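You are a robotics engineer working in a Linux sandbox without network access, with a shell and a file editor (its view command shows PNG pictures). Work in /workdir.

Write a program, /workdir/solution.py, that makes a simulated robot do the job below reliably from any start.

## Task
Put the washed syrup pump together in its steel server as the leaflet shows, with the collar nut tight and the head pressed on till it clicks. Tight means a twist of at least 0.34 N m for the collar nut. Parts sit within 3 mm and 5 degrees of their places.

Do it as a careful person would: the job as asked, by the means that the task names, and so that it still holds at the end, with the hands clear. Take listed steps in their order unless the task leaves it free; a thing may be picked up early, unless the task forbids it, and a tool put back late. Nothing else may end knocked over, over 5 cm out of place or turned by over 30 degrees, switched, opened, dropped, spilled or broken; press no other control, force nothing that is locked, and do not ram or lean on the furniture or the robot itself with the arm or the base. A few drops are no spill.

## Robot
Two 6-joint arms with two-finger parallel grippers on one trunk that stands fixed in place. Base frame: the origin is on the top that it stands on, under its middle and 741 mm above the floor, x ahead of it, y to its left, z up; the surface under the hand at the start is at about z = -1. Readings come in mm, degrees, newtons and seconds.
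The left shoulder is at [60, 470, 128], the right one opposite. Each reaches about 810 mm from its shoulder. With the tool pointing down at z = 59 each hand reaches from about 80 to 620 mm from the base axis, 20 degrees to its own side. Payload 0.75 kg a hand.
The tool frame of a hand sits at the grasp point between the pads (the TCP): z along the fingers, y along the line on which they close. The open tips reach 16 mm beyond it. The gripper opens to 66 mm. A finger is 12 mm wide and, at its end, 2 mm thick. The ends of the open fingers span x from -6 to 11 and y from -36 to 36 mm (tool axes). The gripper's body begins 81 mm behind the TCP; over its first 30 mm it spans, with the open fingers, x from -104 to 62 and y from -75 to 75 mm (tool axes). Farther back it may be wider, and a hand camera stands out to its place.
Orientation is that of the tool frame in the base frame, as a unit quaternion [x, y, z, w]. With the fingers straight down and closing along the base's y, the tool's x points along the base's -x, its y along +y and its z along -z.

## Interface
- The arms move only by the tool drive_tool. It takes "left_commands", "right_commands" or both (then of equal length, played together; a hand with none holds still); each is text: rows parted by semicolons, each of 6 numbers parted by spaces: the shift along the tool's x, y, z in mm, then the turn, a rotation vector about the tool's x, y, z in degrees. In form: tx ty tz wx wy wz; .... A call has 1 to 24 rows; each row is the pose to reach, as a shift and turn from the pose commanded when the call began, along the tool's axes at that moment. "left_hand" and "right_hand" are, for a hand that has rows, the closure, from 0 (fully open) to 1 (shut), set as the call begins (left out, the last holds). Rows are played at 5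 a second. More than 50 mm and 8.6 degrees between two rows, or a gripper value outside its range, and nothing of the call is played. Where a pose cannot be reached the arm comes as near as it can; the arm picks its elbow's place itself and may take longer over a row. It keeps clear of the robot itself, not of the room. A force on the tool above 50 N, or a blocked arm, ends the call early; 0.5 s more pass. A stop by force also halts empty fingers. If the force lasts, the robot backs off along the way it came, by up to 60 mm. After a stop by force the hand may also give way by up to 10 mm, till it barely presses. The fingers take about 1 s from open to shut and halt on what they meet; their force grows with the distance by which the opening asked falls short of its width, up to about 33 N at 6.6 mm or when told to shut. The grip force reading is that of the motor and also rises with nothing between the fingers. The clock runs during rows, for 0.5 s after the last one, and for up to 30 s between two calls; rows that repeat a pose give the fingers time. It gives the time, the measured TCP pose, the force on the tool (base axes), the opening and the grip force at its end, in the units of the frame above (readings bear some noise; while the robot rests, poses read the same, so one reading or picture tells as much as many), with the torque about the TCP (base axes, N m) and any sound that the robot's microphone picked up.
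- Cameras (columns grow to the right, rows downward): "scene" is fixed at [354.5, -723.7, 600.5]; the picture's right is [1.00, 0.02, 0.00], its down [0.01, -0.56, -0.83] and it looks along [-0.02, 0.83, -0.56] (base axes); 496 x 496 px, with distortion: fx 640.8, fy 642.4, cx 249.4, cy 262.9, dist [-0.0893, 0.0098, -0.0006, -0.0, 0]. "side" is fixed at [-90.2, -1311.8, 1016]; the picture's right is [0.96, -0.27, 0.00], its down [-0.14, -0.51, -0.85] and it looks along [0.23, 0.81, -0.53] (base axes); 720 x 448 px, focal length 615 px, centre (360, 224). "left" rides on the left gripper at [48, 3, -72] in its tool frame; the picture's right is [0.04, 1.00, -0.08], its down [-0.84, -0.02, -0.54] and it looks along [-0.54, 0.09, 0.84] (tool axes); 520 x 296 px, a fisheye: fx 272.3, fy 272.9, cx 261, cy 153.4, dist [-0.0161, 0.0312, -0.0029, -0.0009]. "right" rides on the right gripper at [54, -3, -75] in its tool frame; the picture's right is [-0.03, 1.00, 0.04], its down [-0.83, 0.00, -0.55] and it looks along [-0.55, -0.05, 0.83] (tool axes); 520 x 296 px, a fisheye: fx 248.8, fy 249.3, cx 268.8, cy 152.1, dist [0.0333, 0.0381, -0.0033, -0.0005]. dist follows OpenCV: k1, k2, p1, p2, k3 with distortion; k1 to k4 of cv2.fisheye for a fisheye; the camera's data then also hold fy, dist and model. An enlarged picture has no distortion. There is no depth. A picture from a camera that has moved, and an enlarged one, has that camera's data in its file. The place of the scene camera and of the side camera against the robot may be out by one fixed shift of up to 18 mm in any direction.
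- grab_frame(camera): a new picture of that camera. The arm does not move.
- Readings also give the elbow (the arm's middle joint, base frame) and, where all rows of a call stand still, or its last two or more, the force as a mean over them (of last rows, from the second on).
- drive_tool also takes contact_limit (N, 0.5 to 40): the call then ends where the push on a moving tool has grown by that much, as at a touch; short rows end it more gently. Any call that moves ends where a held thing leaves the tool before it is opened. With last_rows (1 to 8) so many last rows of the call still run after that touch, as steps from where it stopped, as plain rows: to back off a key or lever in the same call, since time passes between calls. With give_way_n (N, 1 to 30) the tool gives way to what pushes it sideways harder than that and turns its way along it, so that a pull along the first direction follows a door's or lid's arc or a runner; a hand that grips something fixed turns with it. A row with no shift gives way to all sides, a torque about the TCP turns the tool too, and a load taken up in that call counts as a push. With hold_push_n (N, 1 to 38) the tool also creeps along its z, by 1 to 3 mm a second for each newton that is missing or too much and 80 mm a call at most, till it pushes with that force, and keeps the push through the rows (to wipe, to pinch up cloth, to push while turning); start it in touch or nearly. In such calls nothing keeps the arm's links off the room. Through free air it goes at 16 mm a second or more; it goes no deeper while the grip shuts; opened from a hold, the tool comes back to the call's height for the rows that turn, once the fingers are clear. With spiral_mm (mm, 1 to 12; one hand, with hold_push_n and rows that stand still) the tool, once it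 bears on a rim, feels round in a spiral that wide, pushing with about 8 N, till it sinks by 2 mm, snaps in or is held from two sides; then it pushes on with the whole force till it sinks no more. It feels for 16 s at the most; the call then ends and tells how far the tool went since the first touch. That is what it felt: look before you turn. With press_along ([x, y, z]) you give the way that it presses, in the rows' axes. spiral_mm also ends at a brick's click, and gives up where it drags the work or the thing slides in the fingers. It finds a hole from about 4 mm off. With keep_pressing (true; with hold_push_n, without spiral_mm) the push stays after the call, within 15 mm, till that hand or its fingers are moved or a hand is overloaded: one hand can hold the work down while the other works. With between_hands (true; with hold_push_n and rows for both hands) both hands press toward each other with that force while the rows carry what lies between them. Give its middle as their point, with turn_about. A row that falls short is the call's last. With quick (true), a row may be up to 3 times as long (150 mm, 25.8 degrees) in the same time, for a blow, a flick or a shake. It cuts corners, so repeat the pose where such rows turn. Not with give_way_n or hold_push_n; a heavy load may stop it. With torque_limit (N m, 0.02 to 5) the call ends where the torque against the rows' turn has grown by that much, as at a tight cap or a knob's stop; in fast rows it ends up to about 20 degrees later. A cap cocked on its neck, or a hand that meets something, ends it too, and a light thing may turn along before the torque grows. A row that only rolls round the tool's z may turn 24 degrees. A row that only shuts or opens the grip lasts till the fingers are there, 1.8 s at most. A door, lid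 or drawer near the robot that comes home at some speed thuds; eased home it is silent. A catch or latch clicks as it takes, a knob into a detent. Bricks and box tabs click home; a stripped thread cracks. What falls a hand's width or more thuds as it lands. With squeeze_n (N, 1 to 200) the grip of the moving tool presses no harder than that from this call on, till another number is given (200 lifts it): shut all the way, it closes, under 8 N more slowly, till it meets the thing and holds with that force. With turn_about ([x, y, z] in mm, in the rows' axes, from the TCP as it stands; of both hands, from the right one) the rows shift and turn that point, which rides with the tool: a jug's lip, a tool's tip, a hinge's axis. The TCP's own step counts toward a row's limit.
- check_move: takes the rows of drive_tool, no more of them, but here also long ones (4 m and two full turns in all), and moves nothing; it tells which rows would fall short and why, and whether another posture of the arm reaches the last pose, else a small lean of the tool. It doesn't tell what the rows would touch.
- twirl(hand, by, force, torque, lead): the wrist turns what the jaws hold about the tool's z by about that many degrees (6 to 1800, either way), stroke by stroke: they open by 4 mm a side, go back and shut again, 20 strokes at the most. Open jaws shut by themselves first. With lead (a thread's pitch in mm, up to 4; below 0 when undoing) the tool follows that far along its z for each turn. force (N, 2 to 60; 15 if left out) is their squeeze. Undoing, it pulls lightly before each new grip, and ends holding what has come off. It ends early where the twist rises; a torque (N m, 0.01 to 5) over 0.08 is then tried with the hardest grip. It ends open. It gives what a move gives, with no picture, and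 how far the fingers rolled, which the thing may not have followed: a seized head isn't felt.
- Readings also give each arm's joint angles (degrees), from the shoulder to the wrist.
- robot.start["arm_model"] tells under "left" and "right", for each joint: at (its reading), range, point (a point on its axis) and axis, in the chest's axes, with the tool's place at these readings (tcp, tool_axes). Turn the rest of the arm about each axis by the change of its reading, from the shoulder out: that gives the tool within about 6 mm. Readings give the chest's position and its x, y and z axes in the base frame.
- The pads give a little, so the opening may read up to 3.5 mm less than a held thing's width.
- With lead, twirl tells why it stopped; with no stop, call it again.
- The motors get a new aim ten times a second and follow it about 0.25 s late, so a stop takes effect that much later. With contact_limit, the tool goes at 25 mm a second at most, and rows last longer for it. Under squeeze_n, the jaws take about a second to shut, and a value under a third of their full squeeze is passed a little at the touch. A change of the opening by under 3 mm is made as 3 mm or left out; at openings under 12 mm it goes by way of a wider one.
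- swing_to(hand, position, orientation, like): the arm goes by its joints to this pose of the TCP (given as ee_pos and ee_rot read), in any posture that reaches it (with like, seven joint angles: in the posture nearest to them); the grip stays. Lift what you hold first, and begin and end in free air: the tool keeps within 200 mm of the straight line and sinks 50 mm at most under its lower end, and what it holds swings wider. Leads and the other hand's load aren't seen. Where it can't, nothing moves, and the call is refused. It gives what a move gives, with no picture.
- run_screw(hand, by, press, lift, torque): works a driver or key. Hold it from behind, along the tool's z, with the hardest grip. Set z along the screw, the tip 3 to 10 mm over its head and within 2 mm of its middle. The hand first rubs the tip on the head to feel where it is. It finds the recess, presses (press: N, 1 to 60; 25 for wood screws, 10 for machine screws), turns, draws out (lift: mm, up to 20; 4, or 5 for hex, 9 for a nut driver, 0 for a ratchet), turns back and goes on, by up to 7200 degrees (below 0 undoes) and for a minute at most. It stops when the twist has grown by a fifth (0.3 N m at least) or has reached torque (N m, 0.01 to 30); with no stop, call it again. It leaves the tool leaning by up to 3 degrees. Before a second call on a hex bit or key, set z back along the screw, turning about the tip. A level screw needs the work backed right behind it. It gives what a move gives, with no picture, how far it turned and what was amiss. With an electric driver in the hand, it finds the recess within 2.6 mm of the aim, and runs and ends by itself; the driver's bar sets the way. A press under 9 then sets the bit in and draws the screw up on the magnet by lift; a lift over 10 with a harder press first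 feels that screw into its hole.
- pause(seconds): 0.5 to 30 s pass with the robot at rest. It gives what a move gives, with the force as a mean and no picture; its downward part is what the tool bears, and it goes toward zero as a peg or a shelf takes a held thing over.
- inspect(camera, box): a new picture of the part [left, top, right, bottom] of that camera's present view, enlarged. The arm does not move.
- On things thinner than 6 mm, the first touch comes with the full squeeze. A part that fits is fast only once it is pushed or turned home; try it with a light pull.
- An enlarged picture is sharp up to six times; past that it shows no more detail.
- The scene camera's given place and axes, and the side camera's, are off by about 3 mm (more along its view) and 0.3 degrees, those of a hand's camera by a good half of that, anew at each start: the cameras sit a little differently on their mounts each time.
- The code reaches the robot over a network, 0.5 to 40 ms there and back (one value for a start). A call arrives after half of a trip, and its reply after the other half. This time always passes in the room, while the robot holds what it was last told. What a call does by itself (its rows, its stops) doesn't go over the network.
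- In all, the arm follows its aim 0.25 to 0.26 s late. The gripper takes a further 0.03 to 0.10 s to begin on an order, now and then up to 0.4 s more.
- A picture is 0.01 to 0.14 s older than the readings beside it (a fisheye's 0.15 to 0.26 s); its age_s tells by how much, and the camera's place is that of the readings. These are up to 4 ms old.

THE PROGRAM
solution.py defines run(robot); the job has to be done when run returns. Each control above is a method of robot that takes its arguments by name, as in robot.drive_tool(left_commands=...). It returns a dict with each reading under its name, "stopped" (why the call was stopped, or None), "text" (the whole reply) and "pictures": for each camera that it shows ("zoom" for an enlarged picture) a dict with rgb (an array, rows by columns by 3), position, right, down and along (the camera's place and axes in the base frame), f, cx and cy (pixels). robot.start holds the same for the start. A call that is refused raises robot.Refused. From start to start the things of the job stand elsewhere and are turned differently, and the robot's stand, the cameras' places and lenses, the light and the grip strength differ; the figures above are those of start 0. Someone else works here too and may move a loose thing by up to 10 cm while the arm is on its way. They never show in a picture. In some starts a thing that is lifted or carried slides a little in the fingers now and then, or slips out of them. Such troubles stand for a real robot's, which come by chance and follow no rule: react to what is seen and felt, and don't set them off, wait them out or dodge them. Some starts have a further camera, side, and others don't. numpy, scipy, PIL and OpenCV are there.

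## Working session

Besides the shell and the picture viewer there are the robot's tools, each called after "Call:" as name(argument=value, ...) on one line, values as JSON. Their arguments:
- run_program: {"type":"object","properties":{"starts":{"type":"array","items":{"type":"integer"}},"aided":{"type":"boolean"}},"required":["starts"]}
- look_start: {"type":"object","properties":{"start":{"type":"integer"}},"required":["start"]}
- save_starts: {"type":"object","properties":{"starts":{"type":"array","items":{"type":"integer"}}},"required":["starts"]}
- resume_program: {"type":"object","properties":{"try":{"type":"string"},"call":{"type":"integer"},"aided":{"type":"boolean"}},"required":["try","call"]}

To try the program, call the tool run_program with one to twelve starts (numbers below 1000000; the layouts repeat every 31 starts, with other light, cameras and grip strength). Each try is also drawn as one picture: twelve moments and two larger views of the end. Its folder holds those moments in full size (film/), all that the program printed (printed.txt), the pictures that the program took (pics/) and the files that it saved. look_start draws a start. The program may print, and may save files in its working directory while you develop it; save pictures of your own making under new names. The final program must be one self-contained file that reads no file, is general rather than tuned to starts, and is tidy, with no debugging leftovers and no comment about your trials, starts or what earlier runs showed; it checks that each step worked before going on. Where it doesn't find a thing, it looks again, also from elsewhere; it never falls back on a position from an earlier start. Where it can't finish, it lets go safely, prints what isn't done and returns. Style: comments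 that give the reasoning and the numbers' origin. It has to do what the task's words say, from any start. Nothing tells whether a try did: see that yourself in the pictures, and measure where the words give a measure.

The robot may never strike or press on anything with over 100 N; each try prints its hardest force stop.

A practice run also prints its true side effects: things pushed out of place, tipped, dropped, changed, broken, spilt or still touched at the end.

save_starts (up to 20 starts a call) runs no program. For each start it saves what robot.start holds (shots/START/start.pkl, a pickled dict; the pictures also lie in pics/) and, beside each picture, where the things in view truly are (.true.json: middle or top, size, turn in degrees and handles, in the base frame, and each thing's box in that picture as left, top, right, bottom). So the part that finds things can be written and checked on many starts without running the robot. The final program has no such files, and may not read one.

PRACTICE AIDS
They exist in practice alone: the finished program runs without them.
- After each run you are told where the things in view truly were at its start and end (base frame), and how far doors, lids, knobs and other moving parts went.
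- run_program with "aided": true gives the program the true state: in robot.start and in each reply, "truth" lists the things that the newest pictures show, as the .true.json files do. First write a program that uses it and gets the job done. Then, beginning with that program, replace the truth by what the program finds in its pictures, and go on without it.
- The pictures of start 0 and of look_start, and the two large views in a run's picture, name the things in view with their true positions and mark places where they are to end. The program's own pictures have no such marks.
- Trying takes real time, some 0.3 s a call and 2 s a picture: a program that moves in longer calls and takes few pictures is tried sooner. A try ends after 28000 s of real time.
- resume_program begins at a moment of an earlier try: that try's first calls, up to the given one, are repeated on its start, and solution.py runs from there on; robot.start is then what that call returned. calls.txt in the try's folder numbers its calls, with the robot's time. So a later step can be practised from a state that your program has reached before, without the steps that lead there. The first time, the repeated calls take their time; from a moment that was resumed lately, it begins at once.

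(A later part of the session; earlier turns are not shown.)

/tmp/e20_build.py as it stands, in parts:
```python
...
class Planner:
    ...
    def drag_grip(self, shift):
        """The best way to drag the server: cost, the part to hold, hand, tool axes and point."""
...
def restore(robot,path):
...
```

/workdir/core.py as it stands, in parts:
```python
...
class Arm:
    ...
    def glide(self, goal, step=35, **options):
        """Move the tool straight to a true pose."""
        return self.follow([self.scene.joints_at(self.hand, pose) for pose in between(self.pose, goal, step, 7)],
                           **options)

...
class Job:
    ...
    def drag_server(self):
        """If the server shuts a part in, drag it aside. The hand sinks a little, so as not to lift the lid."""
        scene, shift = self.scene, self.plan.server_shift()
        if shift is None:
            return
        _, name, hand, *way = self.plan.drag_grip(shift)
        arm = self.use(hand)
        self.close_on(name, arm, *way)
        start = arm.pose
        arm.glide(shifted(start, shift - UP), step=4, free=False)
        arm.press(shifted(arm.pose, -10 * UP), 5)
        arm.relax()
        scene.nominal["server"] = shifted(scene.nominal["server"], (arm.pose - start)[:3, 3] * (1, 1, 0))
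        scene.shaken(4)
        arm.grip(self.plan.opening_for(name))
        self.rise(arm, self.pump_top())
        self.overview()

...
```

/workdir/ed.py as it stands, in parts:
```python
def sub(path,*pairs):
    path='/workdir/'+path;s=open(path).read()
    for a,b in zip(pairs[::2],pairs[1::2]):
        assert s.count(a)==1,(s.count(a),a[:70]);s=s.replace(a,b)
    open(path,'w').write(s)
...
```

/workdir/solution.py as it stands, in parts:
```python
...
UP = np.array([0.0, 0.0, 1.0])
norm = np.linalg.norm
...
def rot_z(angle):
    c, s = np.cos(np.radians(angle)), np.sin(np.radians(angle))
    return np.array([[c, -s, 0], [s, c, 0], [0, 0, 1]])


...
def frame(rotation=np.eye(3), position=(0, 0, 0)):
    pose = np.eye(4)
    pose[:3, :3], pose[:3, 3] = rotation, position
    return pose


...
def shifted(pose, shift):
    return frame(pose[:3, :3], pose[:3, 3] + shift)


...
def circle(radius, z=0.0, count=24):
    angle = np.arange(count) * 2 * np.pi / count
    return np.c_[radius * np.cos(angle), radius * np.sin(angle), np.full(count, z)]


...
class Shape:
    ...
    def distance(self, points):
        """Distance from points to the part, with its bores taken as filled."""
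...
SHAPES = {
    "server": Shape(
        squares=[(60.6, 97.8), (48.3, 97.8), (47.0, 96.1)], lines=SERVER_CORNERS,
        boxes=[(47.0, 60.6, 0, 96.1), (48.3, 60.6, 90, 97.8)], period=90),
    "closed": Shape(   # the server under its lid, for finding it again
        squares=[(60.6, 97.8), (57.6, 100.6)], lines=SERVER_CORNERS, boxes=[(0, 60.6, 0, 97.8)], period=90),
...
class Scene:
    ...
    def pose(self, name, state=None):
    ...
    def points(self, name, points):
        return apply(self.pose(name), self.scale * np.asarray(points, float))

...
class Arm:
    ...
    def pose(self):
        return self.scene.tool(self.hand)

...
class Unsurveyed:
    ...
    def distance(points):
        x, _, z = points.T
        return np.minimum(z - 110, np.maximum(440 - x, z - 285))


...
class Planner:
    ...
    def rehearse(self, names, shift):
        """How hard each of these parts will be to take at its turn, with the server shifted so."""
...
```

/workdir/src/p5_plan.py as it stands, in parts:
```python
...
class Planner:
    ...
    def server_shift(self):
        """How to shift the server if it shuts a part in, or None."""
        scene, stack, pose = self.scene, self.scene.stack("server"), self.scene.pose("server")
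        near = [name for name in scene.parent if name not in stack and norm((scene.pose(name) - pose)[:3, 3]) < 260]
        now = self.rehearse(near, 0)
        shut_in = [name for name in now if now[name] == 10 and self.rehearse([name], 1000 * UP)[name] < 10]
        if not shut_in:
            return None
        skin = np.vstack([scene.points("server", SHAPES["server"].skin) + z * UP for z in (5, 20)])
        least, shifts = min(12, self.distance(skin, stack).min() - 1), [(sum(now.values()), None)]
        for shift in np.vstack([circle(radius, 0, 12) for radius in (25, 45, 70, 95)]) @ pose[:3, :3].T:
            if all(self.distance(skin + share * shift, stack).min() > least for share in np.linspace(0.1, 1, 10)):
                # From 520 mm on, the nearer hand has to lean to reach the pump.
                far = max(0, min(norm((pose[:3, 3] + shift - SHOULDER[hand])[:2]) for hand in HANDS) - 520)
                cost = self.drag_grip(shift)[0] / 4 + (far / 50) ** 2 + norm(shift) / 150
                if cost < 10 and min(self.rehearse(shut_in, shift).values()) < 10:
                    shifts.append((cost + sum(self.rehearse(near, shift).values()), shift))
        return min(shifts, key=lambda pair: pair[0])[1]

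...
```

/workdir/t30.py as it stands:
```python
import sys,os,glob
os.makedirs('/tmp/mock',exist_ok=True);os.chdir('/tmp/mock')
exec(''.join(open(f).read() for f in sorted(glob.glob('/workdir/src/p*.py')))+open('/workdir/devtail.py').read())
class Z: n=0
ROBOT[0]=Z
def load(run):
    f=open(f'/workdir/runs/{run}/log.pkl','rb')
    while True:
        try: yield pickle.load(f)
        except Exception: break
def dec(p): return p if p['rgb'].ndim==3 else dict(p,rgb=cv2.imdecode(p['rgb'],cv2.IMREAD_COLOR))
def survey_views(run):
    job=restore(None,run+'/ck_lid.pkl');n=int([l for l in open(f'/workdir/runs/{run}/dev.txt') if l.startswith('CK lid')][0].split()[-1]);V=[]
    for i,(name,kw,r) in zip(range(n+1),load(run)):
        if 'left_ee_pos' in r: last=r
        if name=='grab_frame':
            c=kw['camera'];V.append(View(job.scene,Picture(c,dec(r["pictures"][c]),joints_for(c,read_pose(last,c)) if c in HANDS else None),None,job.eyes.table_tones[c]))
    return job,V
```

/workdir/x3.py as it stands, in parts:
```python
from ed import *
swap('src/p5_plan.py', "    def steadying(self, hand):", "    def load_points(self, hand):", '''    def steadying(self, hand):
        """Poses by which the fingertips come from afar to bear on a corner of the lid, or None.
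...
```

```bash
cd /workdir && python3 build.py >/dev/null 2>&1; cat build.py; cp final_v13.py solution.py; cat > t78.py <<'E'
exec(open('/workdir/t30.py').read())
dlog=lambda *a:None
job=restore(None,'064_start28/ck_ring.pkl');sc,pl=job.scene,job.plan
d=np.array([381,-140,0])-np.array([381,-130,0]);sc.nominal['server']=shifted(sc.nominal['server'],d)@frame(rot_z(-3));sc.nominal['ring']=shifted(sc.nominal['ring'],(5,-77,0))
for n in sc.parent: print(n,sc.parent[n],sc.pose(n)[:3,3].round())
stack=sc.stack('server');pose=sc.pose('server')
skin = np.vstack([sc.points("server", SHAPES["server"].skin) + z * UP for z in (5, 20)])
print('now',pl.distance(skin,stack).min(), pl.clutter.distance(skin).min())
near = [name for name in sc.parent if name not in stack and norm((sc.pose(name) - pose)[:3, 3]) < 260]
print(near, pl.rehearse(near,0), pl.rehearse(near,1000*UP))
for s in np.vstack([circle(r,0,12) for r in (25,45,70)])@pose[:3,:3].T:
    print(s.round(), round(min(pl.distance(skin+k*s,stack).min() for k in np.linspace(.1,1,10)),1), round(min(pl.clutter.distance(skin+k*s).min() for k in np.linspace(.1,1,10)),1), round(pl.drag_grip(s)[0],1), pl.rehearse(['ring'],s))
E
time python3 t78.py
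```

```text
import glob,sys
def core(): return ''.join(open(f).read() for f in sorted(glob.glob('/workdir/src/p*.py')))
open('/workdir/core.py','w').write(core())
if len(sys.argv)>1:
    tail='' if sys.argv[1]=='final' else '\n\n'+open('/workdir/devtail.py').read()+'\n'+open(sys.argv[1]).read()
    open('/workdir/solution.py','w').write(core()+tail)
server table [ 381. -137.   -4.]
lid server [ 381. -137.   87.]
cylinder lid [ 381. -137.   24.]
plunger cylinder [ 381. -137.   79.]
spring cylinder [ 382. -138.   36.]
inlet ball cylinder [ 381. -137.   30.]
outlet ball table [190.  15.  -4.]
ring table [ 475. -109.   -4.]
head table [ 461. -272.   -4.]
nut lid [ 381. -137.  106.]
now 20.106849009357866 25.5254
['outlet ball', 'ring', 'head'] {'ring': 10, 'outlet ball': np.float64(0.28669021721359783), 'head': np.float64(4.261524074447432)} {'ring': np.float64(0.4744701743088882), 'outlet ball': np.float64(0.28669021721359783), 'head': np.float64(2.149960344836251)}
[25.  1.  0.] -3.7 28.0 0.6 {'ring': 10}
[21. 13.  0.] -1.6 27.6 0.6 {'ring': 10}
[12. 22.  0.] 7.4 26.7 0.6 {'ring': 10}
[-1. 25.  0.] 19.7 25.4 0.6 {'ring': 10}
[-13.  21.   0.] 13.2 13.2 0.6 {'ring': 10}
[-22.  12.   0.] 4.0 4.0 0.6 {'ring': 10}
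[-25.  -1.   0.] 0.5 0.5 0.6 {'ring': np.float64(1.7347311512190287)}
[-21. -13.   0.] 4.3 4.3 0.6 {'ring': np.float64(1.8172901447354373)}
[-12. -22.   0.] 13.8 13.8 0.6 {'ring': 10}
[  1. -25.   0.] 19.7 25.6 0.6 {'ring': 10}
[ 13. -21.   0.] 7.2 26.9 0.6 {'ring': 10}
[ 22. -12.   0.] -0.2 27.7 0.6 {'ring': 10}
[45.  2.  0.] -5.0 30.0 0.6 {'ring': 10}
[38. 24.  0.] -5.0 29.3 0.6 {'ring': 10}
[21. 40.  0.] -2.7 23.0 0.6 {'ring': 10}
[-2. 45.  0.] 15.7 15.7 0.6 {'ring': 10}
[-24.  38.   0.] 3.3 3.3 0.6 {'ring': 10}
[-40.  21.   0.] -12.1 -12.1 0.6 {'ring': np.float64(1.0889190323220865)}
[-45.  -2.   0.] -15.5 -15.5 0.6 {'ring': np.float64(1.0889190323220865)}
[-38. -24.   0.] -12.1 -12.1 0.6 {'ring': np.float64(1.0889190323220865)}
[-21. -40.   0.] 4.4 4.4 0.6 {'ring': np.float64(1.8172901447354373)}
[  2. -45.   0.] 12.5 25.7 0.6 {'ring': 10}
[ 24. -38.   0.] -2.4 27.9 0.6 {'ring': 10}
[ 40. -21.   0.] -5.0 29.5 0.6 {'ring': 10}
[70.  2.  0.] -5.0 23.6 0.6 {'ring': 10}
[59. 37.  0.] -5.0 31.5 0.6 {'ring': 10}
[33. 62.  0.] -5.0 16.9 0.6 {'ring': 10}
[-2. 70.  0.] -1.5 -1.5 0.6 {'ring': 10}
[-37.  59.   0.] -8.9 -8.9 0.6 {'ring': np.float64(2.1602114021280014)}
[-62.  33.   0.] -14.2 -14.2 0.6 {'ring': np.float64(0.8431409997130138)}
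[-70.  -2.   0.] -15.0 -15.0 0.6 {'ring': np.float64(0.4744701743088882)}
[-59. -37.   0.] -14.7 -14.7 0.6 {'ring': np.float64(0.8059564555997213)}
[-33. -62.   0.] -6.2 -6.2 0.6 {'ring': np.float64(0.9209570572997062)}
[  2. -70.   0.] -2.4 25.8 0.6 {'ring': np.float64(1.741291221937804)}
[ 37. -59.   0.] -3.6 29.2 0.6 {'ring': np.float64(2.4781218724943073)}
[ 62. -33.   0.] -5.0 31.7 0.6 {'ring': 10}
real	1m58.210s
user	1m58.245s
sys	0m0.068s
```

```bash
cd /workdir && cat ed.py && python3 - <<'E'
from ed import *
sub('src/p5_plan.py','''        least, shifts = min(12, self.distance(skin, stack).min() - 1), [(sum(now.values()), None)]
''','''        least, shifts = min(5, self.distance(skin, stack).min() - 1), [(sum(now.values()), None)]
''','''            if all(self.distance(skin + share * shift, stack).min() > least for share in np.linspace(0.1, 1, 10)):
''','''            room = min(self.distance(skin + share * shift, stack, brush=5).min() for share in np.linspace(0.1, 1, 10))
            if room > least:
''','''(far / 50) ** 2 + norm(shift) / 150
''','''(far / 50) ** 2 + norm(shift) / 150 + max(0, 17 - room) / 3
''')
E
python3 build.py; time python3 t76.py | head -3
```

```text
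def sub(path,*pairs):
    path='/workdir/'+path;s=open(path).read()
    for a,b in zip(pairs[::2],pairs[1::2]):
        assert s.count(a)==1,(s.count(a),a[:70]);s=s.replace(a,b)
    open(path,'w').write(s)
def swap(path,first,last,new):
    """replace from the start of `first` up to (not including) `last`"""
    path='/workdir/'+path;s=open(path).read();assert s.count(first)==1,(s.count(first),first)
    i=s.index(first);j=s.index(last,i+len(first)) if last else len(s);open(path,'w').write(s[:i]+new+s[j:])
[ 380.97 -137.19   -4.42] [ 475.3  -109.07   -4.42] 10 2
[-24.98  -0.87   0.  ] (np.float64(0.5744376586788515), 'nut', 'right')
[44.97  1.57  0.  ] (np.float64(0.5744314558945423), 'nut', 'right') {'ring': 10, 'head': np.float64(4.261524074447432)}
real	1m40.491s
user	1m40.321s
sys	0m0.057s
```

```bash
cd /workdir && python3 build.py e20.py && cat devtail.py | head -80
```

```text
# ---- dev only ----
import pickle, sys, time, os
sys.path.insert(0, '/workdir')
np.set_printoptions(precision=2, suppress=True, linewidth=200)
def dlog(*a):
    with open('dev.txt','a') as f: print(*a,file=f)
class Logged:
    def __init__(s, robot):
        s.robot, s.start, s.Refused, s.n = robot, robot.start, robot.Refused, 0
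        s.f = open('log.pkl', 'wb'); s.last = robot.start; s.put('start', {}, robot.start)
    def put(s, name, kw, r):
        r = dict(r)
        if r.get('pictures'):
            r['pictures'] = {k: dict(p, rgb=cv2.imencode('.png', np.asarray(p['rgb']))[1]) for k, p in r['pictures'].items()}
        pickle.dump((name, kw, r), s.f); s.f.flush()
    def __getattr__(s, name):
        def call(**kw):
            s.n += 1
            try: r = getattr(s.robot, name)(**kw)
            except s.Refused as e:
                s.put(name, kw, {'refused': str(e)}); raise
            s.put(name, kw, r); s.last = r
            if r.get('heard') or r.get('stopped'): dlog(f'#{s.n} heard',r.get('heard'),'stopped',(r.get('stopped') or '')[:110])
            return r
        return call
NAME={'syrup server':'server','server lid':'lid','pump cylinder':'cylinder','pump spring':'spring','pump plunger':'plunger','collar nut':'nut','portion ring':'ring','pump head':'head'}
def tr(robot,name):
    k={v:k for k,v in NAME.items()}.get(name,'valve ball')
    return [(t['centre'],t['yaw'],t['tilt'],t['foot_top_z']) for t in robot.last.get('truth',[]) if t['name']==k]
def terr(robot,name,pose):
    return min([norm((np.array(c)+(rot_z(y)@[0,24,0] if name=='head' else 0)-pose[:3,3])[:2]) for c,y,_,_ in tr(robot,name)],default=999)
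def overlay(scene,picture,r,n):
    im=picture.rgb.copy()
    for k in r:
        o,P,N,c=scene.samples(picture,k,scene.state if r[k] or r[k].state is None else r[k].state)
        if not len(P): continue
        u=picture.project(P);d,f=picture.nearest_edge(u,N,2.0)
        for a,ok in zip(u,f&(abs(d)<1.3)): cv2.circle(im,tuple(int(v) for v in np.round(a*8)),7,((0,255,0) if r[k] else (255,255,0)) if ok else (255,0,255),-1,cv2.LINE_AA,3)
    cv2.imwrite(f'v{n:04d}.jpg',im[...,::-1],[1,92])
LAST={}
_see=Scene.see
def see(self,picture,name,**k):
    f=_see(self,picture,name,**k);LAST.update(fit=f,picture=picture);return f
Scene.see=see
_see_all=Eyes.see_all
def see_all(self,picture,named=()):
    r=_see_all(self,picture,named);n=self.robot.n
    dlog(f'  #{n}',picture.camera[0],' '.join(f"{k[:3]}:{100*f.share:.0f}/{f.samples}/{f.surprise:.1f}{'' if f else '!'}" for k,f in r.items() if f.samples or k in named))
    overlay(self.scene,picture,r,n);return r
Eyes.see_all=see_all
_confirm=Eyes.confirm
def confirm(self,view,name,pose,anew):
    LAST.clear();e=terr(self.robot,name,pose@frame(position=shape_of(name).height/2*UP));r=_confirm(self,view,name,pose,anew);f=LAST.get('fit',Fit())
    sc=[a for a,p in view.cache if p is pose]
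    dlog(f'  #{self.robot.n} confirm',view.picture.camera,name.replace(' ','_'),int(anew),'lying'*int(tilt_of(pose)>45),f'score {sc[0]:.2f} err {e:.0f} share {f.share:.2f} n {f.samples} sur {f.surprise:.1f}',r)
    if LAST and r: overlay(self.scene,LAST['picture'],{name:f},self.robot.n)
    return r
Eyes.confirm=confirm
_sightings=View.best_poses
def sightings(self,name,*a):
    self.cache=_sightings(self,name,*a);return self.cache
View.best_poses=sightings
class _P(pickle.Pickler):
    def persistent_id(s,o):
        if isinstance(o,Logged): return 'robot'
        if isinstance(o,type) and globals().get(o.__name__) is o and o.__module__==Job.__module__: return o.__name__
def save(job,tag):
    """checkpoint for resume_program"""
    import gzip
    with gzip.open(f'ck_{tag}.pkl','wb',1) as f: _P(f).dump(job)
    dlog('CK',tag,'call',ROBOT[0].n)
def restore(robot,path):
    import glob,gzip
    R=robot and Logged(robot)
    class U(pickle.Unpickler):
        def persistent_load(s,k): return R if k=='robot' else globals()[k]
    job=U(gzip.open(glob.glob('/workdir/runs/'+path)[0])).load()
    if R:
        for a in job.arms.values(): a.reply=robot.start
    return job
```

Call:
run_program(starts=[28,344,347,313], aided=true)

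```text
start 28: the program ran to its end; ended at 1313 s after 880 calls; force stops 0; side effects: none; picture: runs/065_start28/film.png
truly, at the start (base frame, mm): syrup server middle [379.0, -85.0, 45.0], turned 6.0 degrees; server lid middle [322.0, 79.0, 11.0], turned -91.0 degrees; pump cylinder middle [277.0, -329.0, 46.0], turned -17.0 degrees; valve ball middle [189.0, 15.0, 2.0], turned -10.0 degrees; pump spring middle [419.0, 44.0, 17.0], turned -38.0 degrees; pump plunger middle [188.0, 85.0, 47.0], turned 180.0 degrees; portion ring middle [470.0, -33.0, 3.0], turned 46.0 degrees; valve ball middle [208.0, -156.0, 2.0], turned -163.0 degrees; collar nut middle [142.0, -41.0, 7.0], turned -32.0 degrees; pump head middle [473.0, -254.0, 10.0], turned 147.0 degrees; ball rest middle [275.0, -110.0, 0.0], turned -91.0 degrees; letter tile middle [358.0, 244.0, 3.0], turned -44.0 degrees; letter tile middle [238.0, 284.0, 3.0], turned -86.0 degrees; leaflet middle [635.0, 11.0, 133.0], turned -89.0 degrees; scrap tray middle [315.0, -458.0, 7.0], turned -31.0 degrees; letter tile middle [191.0, 340.0, 3.0], turned 28.0 degrees
truly, at the end (base frame, mm): syrup server middle [430.0, -134.0, 45.0], turned 3.0 degrees; server lid middle [430.0, -134.0, 101.0], turned -87.0 degrees; pump cylinder middle [430.0, -134.0, 75.0], turned -10.0 degrees; valve ball middle [189.0, 15.0, 2.0], turned -10.0 degrees; pump spring middle [429.0, -135.0, 58.0], turned -61.0 degrees; pump plunger middle [430.0, -134.0, 131.0], turned 142.0 degrees; portion ring middle [430.0, -134.0, 136.0], turned 25.0 degrees; collar nut middle [430.0, -134.0, 118.0], turned 42.0 degrees; pump head middle [473.0, -254.0, 10.0], turned 147.0 degrees; scrap tray middle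 [315.0, -458.0, 7.0], turned -31.0 degrees; letter board middle [330.0, 671.0, 4.0], turned -79.0 degrees; letter tile middle [255.0, 420.0, 3.0], turned -51.0 degrees; leaflet middle [547.0, -554.0, 133.0], turned -80.0 degrees; letter tile middle [399.0, 454.0, 3.0], turned -105.0 degrees; letter tile middle [307.0, 379.0, 3.0], turned -47.0 degrees; letter tile middle [382.0, 349.0, 3.0], turned -3.0 degrees
Trying again: the lid is not where it was.
#90 None TROUBLE the lid is not where it was
DRAG 166 2 [45.  5.] lid right lean 0 off -7 true (array([40.,  7.,  0.]), 1.0) tilt [([0, 0], [-9.6, -5.0, 0.1])]
DRAG 270 3 [-36. -27.] cylinder right lean 0 off 5 true (array([-32., -25.,   0.]), -1.0) tilt [([0, 0], [8.5, 6.3, 2.9])]
DRAG 445 3 [36. 27.] cylinder right lean 0 off 6 true (array([34., 28.,  0.]), 0.0) tilt [([0, 0], [-8.5, -7.4, 0.7])]
The nut is tight: the twist reads 0.53 N m.
DRAG 712 2 [-45.  -2.] nut right lean 0 off -6 true (array([-41.,  -3.,   0.]), -1.0) tilt [([0, 0], [10.0, 4.8, -0.4])]
DRAG 849 5 [45.  2.] nut right lean 0 off -2 true (array([40.,  5.,  0.]), 1.0) tilt [([0, 0], [-10.9, -5.9, -2.1])]
Not done: outlet ball, head (enough).

start 344: the program ran to its end; ended at 1282 s after 916 calls; force stops 0; side effects: none; picture: runs/065_start344/film.png
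truly, at the start (base frame, mm): syrup server middle [407.0, -51.0, 44.0], turned -80.0 degrees; server lid middle [373.0, 96.0, 10.0], turned -76.0 degrees; pump cylinder middle [353.0, -237.0, 45.0], turned -154.0 degrees; valve ball middle [539.0, -107.0, 1.0], turned 84.0 degrees; pump spring middle [445.0, 238.0, 16.0], turned 17.0 degrees; pump plunger middle [235.0, -153.0, 46.0], turned 123.0 degrees; portion ring middle [422.0, -210.0, 1.0], turned -88.0 degrees; valve ball middle [290.0, -244.0, 1.0], turned 97.0 degrees; collar nut middle [175.0, -18.0, 6.0], turned 17.0 degrees; pump head middle [115.0, -205.0, 9.0], turned -51.0 degrees; ball rest middle [290.0, -85.0, -2.0], turned 110.0 degrees; letter tile middle [322.0, 276.0, 2.0], turned -111.0 degrees; letter tile middle [210.0, 273.0, 2.0], turned -109.0 degrees; letter tile middle [424.0, 310.0, 2.0], turned 53.0 degrees; letter tile middle [373.0, 364.0, 2.0], turned -109.0 degrees; scrap tray middle [302.0, -449.0, 6.0], turned -112.0 degrees
truly, at the end (base frame, mm): syrup server middle [396.0, -73.0, 44.0], turned -79.0 degrees; server lid middle [396.0, -73.0, 101.0], turned -79.0 degrees; pump cylinder middle [397.0, -72.0, 74.0], turned -146.0 degrees; valve ball middle [539.0, -107.0, 1.0], turned 84.0 degrees; pump spring middle [395.0, -73.0, 57.0], turned -106.0 degrees; pump plunger middle [396.0, -72.0, 131.0], turned 111.0 degrees; portion ring middle [396.0, -72.0, 136.0], turned -119.0 degrees; valve ball middle [397.0, -72.0, 35.0], turned 140.0 degrees; collar nut middle [396.0, -73.0, 118.0], turned 88.0 degrees; pump head middle [115.0, -205.0, 9.0], turned -51.0 degrees; scrap tray middle [302.0, -449.0, 6.0], turned -112.0 degrees; letter board middle [383.0, 672.0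, 3.0], turned -103.0 degrees; letter tile middle [295.0, 424.0, 2.0], turned -77.0 degrees; letter tile middle [410.0, 421.0, 2.0], turned -66.0 degrees; letter tile middle [209.0, 368.0, 2.0], turned -20.0 degrees; letter tile middle [373.0, 364.0, 2.0], turned -109.0 degrees
DRAG 138 3 [ 29. -34.] lid right lean 5 off -5 true (array([ 26., -27.,   0.]), 2.0) tilt [([0, 0], [4.7, 9.0, -1.0])]
DRAG 257 2 [-34. -30.] cylinder right lean 0 off 5 true (array([-31., -30.,   0.]), -3.0) tilt [([0, 0], [8.3, 8.0, 0.5])]
DRAG 532 2 [44.  7.] cylinder right lean 0 off -7 true (array([39.,  8.,  0.]), 2.0) tilt [([0, 0], [-10.0, -7.6, -2.7])]
The nut is tight: the twist reads 0.55 N m.
DRAG 802 3 [-44.  -8.] nut right lean 0 off 3 true (array([-40., -11.,   0.]), 0.0) tilt [([0, 0], [9.8, 5.5, 0.1])]
DRAG 887 6 [-8. 44.] nut right lean 0 off 6 true (array([-4., 38.,  0.]), 0.0) tilt [([0, 0], [-3.2, -11.0, 0.4])]
Not done: outlet ball, head (enough).

start 347: the program ran to its end; ended at 1292 s after 874 calls; force stops 0; side effects: none; picture: runs/065_start347/film.png
truly, at the start (base frame, mm): syrup server middle [416.0, -204.0, 43.0], turned -78.0 degrees; server lid middle [285.0, 200.0, 9.0], turned -1.0 degrees; pump cylinder middle [439.0, -37.0, 44.0], turned -106.0 degrees; valve ball middle [284.0, -303.0, 1.0], turned -89.0 degrees; pump spring middle [456.0, 229.0, 16.0], turned 146.0 degrees; pump plunger middle [226.0, 48.0, 45.0], turned 72.0 degrees; portion ring middle [224.0, -265.0, 1.0], turned -176.0 degrees; valve ball middle [501.0, -94.0, 1.0], turned 75.0 degrees; collar nut middle [391.0, -353.0, 5.0], turned -83.0 degrees; pump head middle [324.0, 63.0, 9.0], turned -164.0 degrees; letter tile middle [419.0, 458.0, 2.0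], turned -54.0 degrees; letter tile middle [324.0, 466.0, 2.0], turned -77.0 degrees; letter tile middle [357.0, 396.0, 2.0], turned 28.0 degrees; scrap tray middle [298.0, -401.0, 5.0], turned -62.0 degrees; letter tile middle [442.0, 356.0, 2.0], turned -82.0 degrees; letter tile middle [253.0, 419.0, 2.0], turned -35.0 degrees
truly, at the end (base frame, mm): syrup server middle [465.0, -187.0, 43.0], turned -84.0 degrees; server lid middle [465.0, -187.0, 98.0], turned -84.0 degrees; pump cylinder middle [465.0, -186.0, 72.0], turned -120.0 degrees; pump spring middle [466.0, -184.0, 56.0], turned 55.0 degrees; pump plunger middle [465.0, -186.0, 128.0], turned 31.0 degrees; portion ring middle [465.0, -186.0, 132.0], turned 166.0 degrees; valve ball middle [501.0, -94.0, 1.0], turned 75.0 degrees; collar nut middle [465.0, -187.0, 114.0], turned 71.0 degrees; pump head middle [324.0, 63.0, 9.0], turned -164.0 degrees; letter tile middle [324.0, 466.0, 2.0], turned -77.0 degrees; letter tile middle [210.0, 465.0, 2.0], turned -129.0 degrees; letter tile middle [253.0, 419.0, 2.0], turned -35.0 degrees; letter board middle [352.0, 703.0, 2.0], turned -89.0 degrees; scrap tray middle [298.0, -401.0, 5.0], turned -62.0 degrees; letter tile middle [419.0, 458.0, 2.0], turned -54.0 degrees; letter tile middle [357.0, 396.0, 2.0], turned 28.0 degrees
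Trying again: stopped in row 5 (right hand): the held thing left the tool; the commanded pose is now the measured one.
#109 lid TROUBLE stopped in row 5 (right hand): the held thing left the tool; the commanded pose is now the
DRAG 175 10 [-30.  34.] lid right lean 0 off -5 true [] tilt [([], [6.2, 3.0, 0.2])]
DRAG 268 10 [ 30. -33.] cylinder right lean 0 off -1 true [] tilt [([], [-6.8, -1.4, -0.9])]
DRAG 478 10 [44.  9.] cylinder right lean 0 off -5 true [] tilt [([], [-9.2, -4.8, 0.5])]
The nut is tight: the twist reads 0.54 N m.
DRAG 755 5 [-19. -41.] nut right lean 0 off -1 true [] tilt [([], [6.7, 7.1, 3.2])]
DRAG 841 9 [18. 41.] nut right lean 0 off -4 true [] tilt [([], [-7.5, -7.4, -1.5])]
Not done: outlet ball, head (enough).

start 313: the program ran to its end; ended at 1296 s after 921 calls; force stops 0; side effects: none; picture: runs/065_start313/film.png
truly, at the start (base frame, mm): syrup server middle [407.0, -51.0, 44.0], turned -80.0 degrees; server lid middle [373.0, 96.0, 10.0], turned -76.0 degrees; pump cylinder middle [353.0, -237.0, 45.0], turned -154.0 degrees; valve ball middle [539.0, -107.0, 1.0], turned 84.0 degrees; pump spring middle [445.0, 238.0, 16.0], turned 17.0 degrees; pump plunger middle [235.0, -153.0, 46.0], turned 123.0 degrees; portion ring middle [422.0, -210.0, 1.0], turned -88.0 degrees; valve ball middle [290.0, -244.0, 1.0], turned 97.0 degrees; collar nut middle [175.0, -18.0, 6.0], turned 17.0 degrees; pump head middle [115.0, -205.0, 9.0], turned -51.0 degrees; ball rest middle [290.0, -85.0, -2.0], turned 110.0 degrees; letter tile middle [322.0, 276.0, 2.0], turned -111.0 degrees; letter tile middle [210.0, 273.0, 2.0], turned -109.0 degrees; letter tile middle [424.0, 310.0, 2.0], turned 53.0 degrees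; letter tile middle [373.0, 364.0, 2.0], turned -109.0 degrees; scrap tray middle [302.0, -449.0, 6.0], turned -112.0 degrees
truly, at the end (base frame, mm): syrup server middle [399.0, -125.0, 44.0], turned -83.0 degrees; server lid middle [399.0, -126.0, 101.0], turned -83.0 degrees; pump cylinder middle [399.0, -126.0, 74.0], turned -151.0 degrees; valve ball middle [539.0, -107.0, 1.0], turned 84.0 degrees; pump spring middle [399.0, -127.0, 57.0], turned 50.0 degrees; pump plunger middle [400.0, -126.0, 131.0], turned 117.0 degrees; portion ring middle [400.0, -126.0, 136.0], turned -113.0 degrees; valve ball middle [399.0, -126.0, 35.0], turned 128.0 degrees; collar nut middle [399.0, -126.0, 117.0], turned 91.0 degrees; pump head middle [115.0, -205.0, 9.0], turned -51.0 degrees; scrap tray middle [302.0, -449.0, 6.0], turned -112.0 degrees; letter board middle [383.0, 674.0, 3.0], turned -103.0 degrees; letter tile middle [295.0, 424.0, 2.0], turned -77.0 degrees; letter tile middle [410.0, 421.0, 2.0], turned -66.0 degrees; letter tile middle [209.0, 368.0, 2.0], turned -20.0 degrees; letter tile middle [373.0, 364.0, 2.0], turned -109.0 degrees
DRAG 163 3 [ 29. -35.] lid right lean 5 off -4 true (array([ 19., -25.,   0.]), 1.0) tilt [([0, 0], [1.3, 8.3, -1.7])]
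DRAG 304 4 [-34. -30.] cylinder right lean 0 off 6 true (array([-29., -28.,   0.]), -5.0) tilt [([0, 0], [9.5, 8.2, 1.6])]
DRAG 518 3 [-4. 45.] cylinder right lean 0 off -3 true (array([ 2., 37.,  0.]), 1.0) tilt [([0, 0], [-4.6, -12.8, 0.3])]
The nut is tight: the twist reads 0.54 N m.
DRAG 796 2 [ 27. -36.] nut right lean 0 off -2 true (array([ 18., -24.,   0.]), 0.0) tilt [([0, 0], [2.8, 11.8, 1.0])]
DRAG 883 5 [-18. -41.] nut right lean 0 off -5 true (array([-18., -35.,   0.]), 1.0) tilt [([0, 0], [6.9, 10.8, 0.1])]
Not done: outlet ball, head (enough).
```

```bash
cd /workdir && cp final_v13.py solution.py; cat src/p4*.py 2>/dev/null | head -250; ls src
```

```text
# ---------------------------------------------------------------------------------------------
# Driving the soft arms
# ---------------------------------------------------------------------------------------------

def between(start, end, shift, angle):
    """Even poses on the straight way from start (left out) to end, with steps no larger than these."""
    step = step_between(start, end)
    count = max(1, int(np.ceil(max(norm(step[:3]) / shift, norm(step[3:]) / angle))))
    return [nudged(start, step * k / count) for k in range(1, count + 1)]


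class Arm:
    """One arm. Its joints stick, so each is commanded ahead of its goal by what it takes to slide."""

    # From commanded less read angles: half the width of each joint's dead band, and the scatter
    # of where it comes to rest after sliding on, or back.
    BAND = np.array([0.08, 0.75, 0.3, 0.12, 0.2, 0.18])
    SCATTER_ON = np.array([0.08, 0.12, 0.14, 0.14, 0.15, 0.18])
    SCATTER_BACK = np.array([0.11, 0.28, 0.2, 0.17, 0.2, 0.24])

    def __init__(self, robot, scene, hand):
        self.robot, self.scene, self.hand = robot, scene, hand
        self.band, self.way = self.BAND, np.zeros(6)
        self.reply, self.heard = robot.start, []
        self.command = self.neutral()

    @property
    def q(self):
        return self.scene.q[self.hand]

    @property
    def pose(self):
        return self.scene.tool(self.hand)

    @property
    def opening(self):
        return self.scene.opening[self.hand]

    @property
    def yaw(self):
        return yaw_of(self.pose)

    @property
    def lean(self):
        return lean_and_twist(inverse(self.pose))[0]

    @property
    def push(self):
        """The downward push of the tool. Friction adds about 3 N to it on the way down."""
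        return self.reply[self.hand + "_force"][2]

    @property
    def twist(self):
        """The torque against a clockwise turn, seen from above."""
        return self.reply[self.hand + "_moment"][2]

    def lead(self, q, way):
        """Command less reading of joints that slide that way. Shoulder and elbow also sag."""
        load = np.sin(np.radians(q[1] + UPPER_ARM_SKEW))
        return np.array([0, -0.75 - load, -0.4, 0, 0, 0]) + way * (self.band + np.array([0, 0.4 * load, 0, 0, 0, 0]))

    def neutral(self):
        """The command that holds the arm where it is, with each joint in the middle of its dead band."""
        return forward(self.hand, self.q + self.lead(self.q, 0))

    def note(self, reply):
        self.reply = reply
        self.heard.append(str(reply.get("heard")))
        for hand in HANDS:
            self.scene.opening[hand] = reply[hand + "_opening"]
            self.scene.moved(hand, joints_for(hand, read_pose(reply, hand)))

    def play(self, commands, **options):
        """Drive through these commanded poses. Tells why it was stopped, if it was."""
        commands = [row for pair in itertools.pairwise([self.command, *commands]) for row in between(*pair, 48, 8.2)]
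        for first in range(0, len(commands), 24):   # a call takes 24 rows, each up to 50 mm and 8.6 degrees
            back = inverse(self.command)
            rows = [np.r_[(back @ pose)[:3, 3], turn_of(back @ pose)] for pose in commands[first:first + 24]]
            text = "; ".join(" ".join(f"{value:.3f}" for value in row) for row in rows)
            self.note(self.robot.drive_tool(**{self.hand + "_commands": text}, **options))
            self.command = commands[first + len(rows) - 1]
            if self.reply["stopped"]:
                self.command = self.neutral()
                break
        return self.reply["stopped"]

    def paced(self, path):
        """More rows where the shoulder lifts a long lever. If it lagged behind the elbow, the tool would dive."""
        weight = weight_of(self.scene.held_by(self.hand))
        for last, q in itertools.pairwise([self.q, *path]):
            most = max(0.8, 2 * (10.4 - shoulder_load(last, weight)))
            yield from np.linspace(last, q, int(max(0, last[1] - q[1]) / most) + 2)[1:]

    def follow(self, path, free=True, rest=3, **options):
        """Go through these joint readings, one a row. In free air, learn the friction from it.

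        Some rows of rest follow, since the arm trails by 0.25 s and a picture is as old again.
        """
        way, lead = self.way, joints_for(self.hand, self.command) - self.q
        commands, last, driven = [], self.q, np.zeros(6, bool)
        for q in self.paced(path):
            slides = abs(q - last) > 0.02
            way = np.where(slides, np.sign(q - last), way)
            lead = np.where(slides, self.lead(q, way), lead)
            last, driven = np.where(slides, q, last), driven | slides
            commands.append(forward(self.hand, last + lead))
        stopped = self.play(commands + commands[-1:] * rest, **options)
        # In free air, friction makes the readings show up to 15 N and 0.3 N m.
        felt = max(norm(self.reply[self.hand + "_force"]) / 15, norm(self.reply[self.hand + "_moment"]) / 0.35)
        if free and (stopped or felt > 1.5):
            raise Bump(stopped or f"the {self.hand} hand met something")
        if free and felt < 1:
            # Rows count from the last command, which the robot never tells. So about half of a miss
            # corrects its estimate, and a little the dead band of the joints that turned back.
            miss = driven * np.clip(last - self.q, -1.5, 1.5)
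            widen = 0.15 * miss * way * (way * self.way < 0)
            self.command, self.band = forward(self.hand, last + lead - 0.55 * miss + widen * way), self.band + widen
        self.way = way
        return stopped

    def glide(self, goal, step=35, **options):
        """Move the tool straight to a true pose."""
        return self.follow([self.scene.joints_at(self.hand, pose) for pose in between(self.pose, goal, step, 7)],
                           **options)

    def grip(self, opening, force=200):
        """Open or shut the fingers. They take a second, and up to 0.5 s to begin."""
        closure = float(np.clip(1 - opening / FULL_OPENING, 0, 1))
        self.play([self.command] * 5, squeeze_n=force, **{self.hand + "_hand": closure})

    def press(self, goal, force, until=lambda: False):
        """Feel down to the goal in small steps. Tells whether that force stopped it on the way."""
        whole, firm = step_between(goal, self.pose), 0
        for _ in range(70):
            lack, left = force - self.push, self.pose[2, 3] - goal[2, 3]
            # Friction can fake a light push in one reading, but not one near the robot's 50 N stop.
            firm = 2 if self.push > 39 else firm + 1 if lack < 0 else 0
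            if firm == 2 or left < 0.7 or until():
                break
            # The soft arm veers and tips under load, so half of that is taken back each time.
            # It also yields to side forces, or it would wind up against a bore that guides it.
            step = 0.5 * step_between(self.pose, nudged(goal, whole * min(1, left / whole[2])))
            step[:2] += 0.1 * np.array(self.reply[self.hand + "_force"][:2])
            step[2] = -np.clip(min(lack / 2, left), 1, 5 if left > 20 else 3.5)
            if self.play([nudged(self.command, step)] * 2):
                raise Trouble(self.reply["stopped"])
        return firm == 2

    def relax(self):
        """Stay in place, without pressing."""
        self.play([self.neutral()] * 2)
        self.way = np.zeros(6)

    def best_step(self, goal, point, slack):
        """Joint readings that bring a point of the tool nearest to where it is at the goal.

        Slack holds the errors in shift and turn that weigh the same. A joint that moves adds its
        scatter and one that rests adds none, so only those move that are worth it.
        """
        at = frame(position=point)
        now = self.pose @ at
        error = step_between(now, goal @ at) / slack
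        rates = np.array([step_between(now, self.scene.tool(self.hand, self.q + 0.01 * one) @ at)
                          for one in np.eye(6)]).T / 0.01 / np.c_[slack]
        steps = []
        for moving in list(itertools.product((False, True), repeat=6))[1:]:
            step = np.linalg.lstsq(rates * moving, error, rcond=None)[0] * moving
            scatter = moving * np.where(step * self.way < 0, self.SCATTER_BACK, self.SCATTER_ON)
            steps.append((norm(rates @ step - error) ** 2 + 0.5 * norm(rates * scatter) ** 2, step))
        step = min(steps, key=lambda pair: pair[0])[1]
        return self.q + step if abs(step).max() < 6 else self.scene.joints_at(self.hand, goal)   # rates hold nearby

    def miss(self, goal, point):
        at = frame(position=point)
        return step_between(goal @ at, self.pose @ at)

    def settle(self, goal, point, slack, tries=8):
        """Inch to the goal until the point is within the slack. Tells whether it got there."""
        if self.scene.joints_at(self.hand, goal)[2] < JOINT_LOW[2] - 2:
            raise NoWay(f"the {self.hand} hand does not reach")
        for _ in range(tries):
            if norm(self.miss(goal, point) / slack) < 1:
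                return True
            self.follow([self.best_step(goal, point, slack)])
        return norm(self.miss(goal, point) / slack) < 1
p1_base.py
p2_shapes.py
p3_filter.py
p4_arms.py
p5_plan.py
p6_find.py
p7_job.py
```

```bash
cd /workdir && sed -n 326,470p src/p7_job.py
```

```text
            if self.entered(name) or self.plan.place_yaw(self.arm.hand, name, *self.lean_and_twist(name))[0] < np.inf:
                return
            self.set_down(name, self.arm)
        raise Trouble(f"no grip on the {name} suits its seat")

    # ----- seating -----

    def aim(self, name, place, yaw):
        """The tool's pose at which the held part is upright at the place; lid and spout square to the server."""
        square = wrap(heading(self.scene.pose("server")[:, 0]) - self.lean_and_twist(name)[1] - yaw, 90)
        return holder(self.scene.relative(name), frame(rot_z(yaw + square * (name in SQUARED)), place))

    def check_mouth(self, arm, name):
        """See the held part and the mouth in one picture, so that the arm's error drops out.

        The lid hides its mouth; there the other parts on the table serve as landmarks.
        """
        mouth = SEATS[name].mouth
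        if name == "lid":
            fits = self.eyes.see_all(self.eyes.view(arm.hand).picture, [name])
        else:
            skin = shape_of(mouth).skin
            top = self.scene.points(mouth, skin[skin[:, 2] > skin[:, 2].max() - 25])
            fits = self.eyes.look(arm.hand, name, mouth, points=np.vstack([self.eyes.skin(name), top]), margin=14)
            self.check_server(fits)
        if not fits[name]:
            raise Lost(name)

    def bring(self, name, arm):
        """Carry the held part over its seat, by way of a place nearby from which the mouth shows well."""
        plan, seat, hand = self.plan, SEATS[name], arm.hand
        yaw = plan.place_yaw(hand, name, *self.lean_and_twist(name))[1]

        def above(height):
            return self.aim(name, plan.entry_place(name, height + seat.lip), yaw)

        poses = [plan.within_reach(hand, shifted(above(22), rot_z(yaw) @ (ahead, aside, 0)))
                 for ahead in (-70, -40, -15, 12, 35) for aside in (0, -20, 20, -45, 45, -75, 75, -105, 105)]
        seen = np.array([self.eyes.top_seen(hand, pose, seat.mouth) for pose in poses])
        costs = [plan.carry_cost(hand, pose) + norm(step_between(above(22), pose)) / 45 for pose in poses]
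        self.travel(arm, poses[np.argmin(costs - 6 * seen / max(seen.max(), 1))])
        self.scene.shaken()
        self.check_grip(arm, name)
        self.eyes.see_all(self.eyes.view(hand).picture, [seat.mouth])
        if name == "lid":
            self.behold(arm, "server")
        else:
            self.check_mouth(arm, name)
        if norm(step_between(arm.pose, above(22))) > 45:
            arm.glide(above(22), step=15)
        arm.glide(above(12), step=15)
        if seat.lip:
            self.check_mouth(arm, name)
        return yaw

    def enter(self, name, arm):
        """Line the held part up and lower it into its seat. If it lands on the rim, try beside."""
        plan, seat, yaw = self.plan, SEATS[name], self.bring(name, arm)
        slack = seat.slack * np.array([1, 1, 3, 2, 2, 2 if name in SQUARED else 10])
        lowest = (plan.release_place(name) - plan.entry_place(name))[2]
        beside = 2.4 if name == "lid" else 1.3   # the lid is lined up without its mouth in sight
        asides, nudge = [np.zeros(3), *circle(beside, 0, 6)], np.zeros(3)
        while asides:
            aside = asides.pop(0)

            def goal(height):
                return self.aim(name, plan.entry_place(name, max(height, lowest)) + aside, yaw)

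            arm.glide(goal(5), step=10)
            for looks in range(4):
                self.eyes.doubt_grip(name, 0.2)
                self.check_mouth(arm, name)
                lip = apply(self.scene.relative(name), seat.lip * UP)
                miss = arm.miss(goal(3), lip)
                if norm(miss) > 12:
                    raise Trouble(f"the {name} has shifted")
                if looks and norm(miss / slack) < 1.3:
                    break
                arm.settle(goal(3), lip, slack)
            if lowest > 0:
                return
            if arm.glide(goal(-4), step=4, free=False):
                raise Trouble(arm.reply["stopped"])
            if not arm.press(goal(-5), seat.force) or name == "plunger":   # its seal drags from 4.7 mm on
                self.eyes.doubt_grip(name)   # on the rim it may have tipped or slid in the fingers instead
                self.check_mouth(arm, name)
                if self.entered(name):
                    return
            nudge += arm.reply[arm.hand + "_force"]   # the rim's chamfer pushes toward the middle
            asides.sort(key=lambda aside: -aside @ nudge)
            self.scene.shaken()
            self.eyes.doubt_grip(name)
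        raise Trouble(f"the {name} does not go in")

    def left_in_seat(self, name):
        """Put a part on the map where it stays when let go: the plunger and the head stick, the others drop."""
        scene, seat = self.scene, SEATS[name]
        held = inverse(scene.pose(seat.parent)) @ scene.pose(name)
        height = held[2, 3] / scene.scale
        height = max(seat.rest, height) if name in STICKING else min(seat.rest, height + 1)
        scene.put(name, seat.parent, frame(rot_z(heading(held[:, 0])), height * UP), [0.5, 0.5, 2, 1.2, 1.2, 2])
        scene.shaken()

    def press_plunger(self, arm):
        """Its seal drags with up to 28 N all the way down; the spring then stops it short."""
        goal = self.aim("plunger", self.plan.release_place("plunger"), arm.yaw)
        arm.press(shifted(goal, 6 * UP), 36)
        arm.press(goal, np.clip(arm.push + 9, 18, 38))
        arm.relax()
        self.eyes.doubt_grip("plunger")
        self.eyes.look(arm.hand, "plunger")

    def release_pose(self, name, arm):
        """The fingertips stay above the mouth. If they opened in the cylinder's bore, they would lift it out."""
        pose = self.aim(name, self.plan.release_place(name), arm.yaw)
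        too_deep = self.plan.entry_place(name, 1.5)[2] - lowest_tip(pose, arm.opening)
        return shifted(pose, max(0, too_deep) * (name in FAINT_PARTS) * UP)

    def seat(self, name, arm):
        arm.heard.clear()
        if not self.entered(name):
            self.enter(name, arm)
        if name == "head":
            self.press_head(arm)
        elif name == "plunger":
            self.press_plunger(arm)
        elif arm.press(self.release_pose(name, arm), SEATS[name].force):
            arm.relax()
        elif name == "lid":   # it is pushed past its seat, so something has to be felt there
            raise Lost("server")
        if not self.holds(arm, name):
            raise Trouble(f"the {name} slipped out")
        self.left_in_seat(name)
        arm.grip(20 if name == "inlet ball" else self.plan.opening_for(name))   # less than the bore just below
        if name == "nut":
            self.hand_nut_over()
            self.tighten(self.arm)
        self.rise(self.arm, self.pump_top())

    def measure(self, name):
        """Look for a part in its seat, from a better place if need be. Tells whether it shows there."""
        if name in FAINT_PARTS:
            self.look_from(self.plan.entry_place(name), overhead=True)
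            self.scene.loosen(name, [1, 1, 0, 0, 0, 0])
            fits = self.eyes.look(self.arm.hand, name, SEATS[name].mouth)
```

```bash
cd /workdir && python3 - <<'E'
from ed import *
sub('src/p7_job.py','''        start = arm.pose
        arm.glide(shifted(start, shift - UP), step=4, free=False)
''','''        start, goal = arm.pose, shifted(arm.pose, shift - UP)
        arm.glide(goal, step=4, free=False)
        arm.glide(shifted(goal, (goal - arm.pose)[:3, 3] * (1, 1, 0)), step=4, free=False)   # the soft arm falls short
''')
E
sed -n 276,300p src/p7_job.py; python3 build.py; awk 'length>120{print FILENAME": "FNR}' core.py; time python3 mock.py 050_start285 | tail -5
```

```text
        if self.scene.parent.get("inlet ball", "table") == "table" and rank("outlet ball") < rank("inlet ball") - 0.5:
            self.scene.swap("inlet ball", "outlet ball")

    def drag_server(self):
        """If the server shuts a part in, drag it aside. The hand sinks a little, so as not to lift the lid."""
        scene, shift = self.scene, self.plan.server_shift()
        if shift is None:
            return
        _, name, hand, *way = self.plan.drag_grip(shift)
        arm = self.use(hand)
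        self.close_on(name, arm, *way)
        start, goal = arm.pose, shifted(arm.pose, shift - UP)
        arm.glide(goal, step=4, free=False)
        arm.glide(shifted(goal, (goal - arm.pose)[:3, 3] * (1, 1, 0)), step=4, free=False)   # the soft arm falls short
        arm.press(shifted(arm.pose, -10 * UP), 5)
        arm.relax()
        scene.nominal["server"] = shifted(scene.nominal["server"], (arm.pose - start)[:3, 3] * (1, 1, 0))
        scene.shaken(4)
        arm.grip(self.plan.opening_for(name))
        self.rise(arm, self.pump_top())
        self.overview()

    def make_room(self, name):
        """Free a part that is hemmed in, by putting its neighbour elsewhere or shifting the server."""
        if not self.bears_out(name):
The nut is tight: the twist reads 0.60 N m.
DONE calls 564 cpu 96 z 88.0 off [0. 0.] tilt 0.0 yaw 0.0
050_start285 bad 0 t 98 relays ['lid', 'spr'] ['right [ 7.  0. 36. 90.]', 'left [inf  0.  0.  0.]', 'right [ 7.  0. 36. 90.]', 'right [ 7.  0. 36. 90.]', 'right [ 7.  0. 36. 90.]', 'right [ 7.  0. 36. 90.]', 'right [ 7.  0. 36. 90.]', 'right [ 7.  0. 36. 90.]'] ['left 9.7', 'right 9.8'] 10.8
real	1m38.748s
user	1m36.360s
sys	0m0.221s
```

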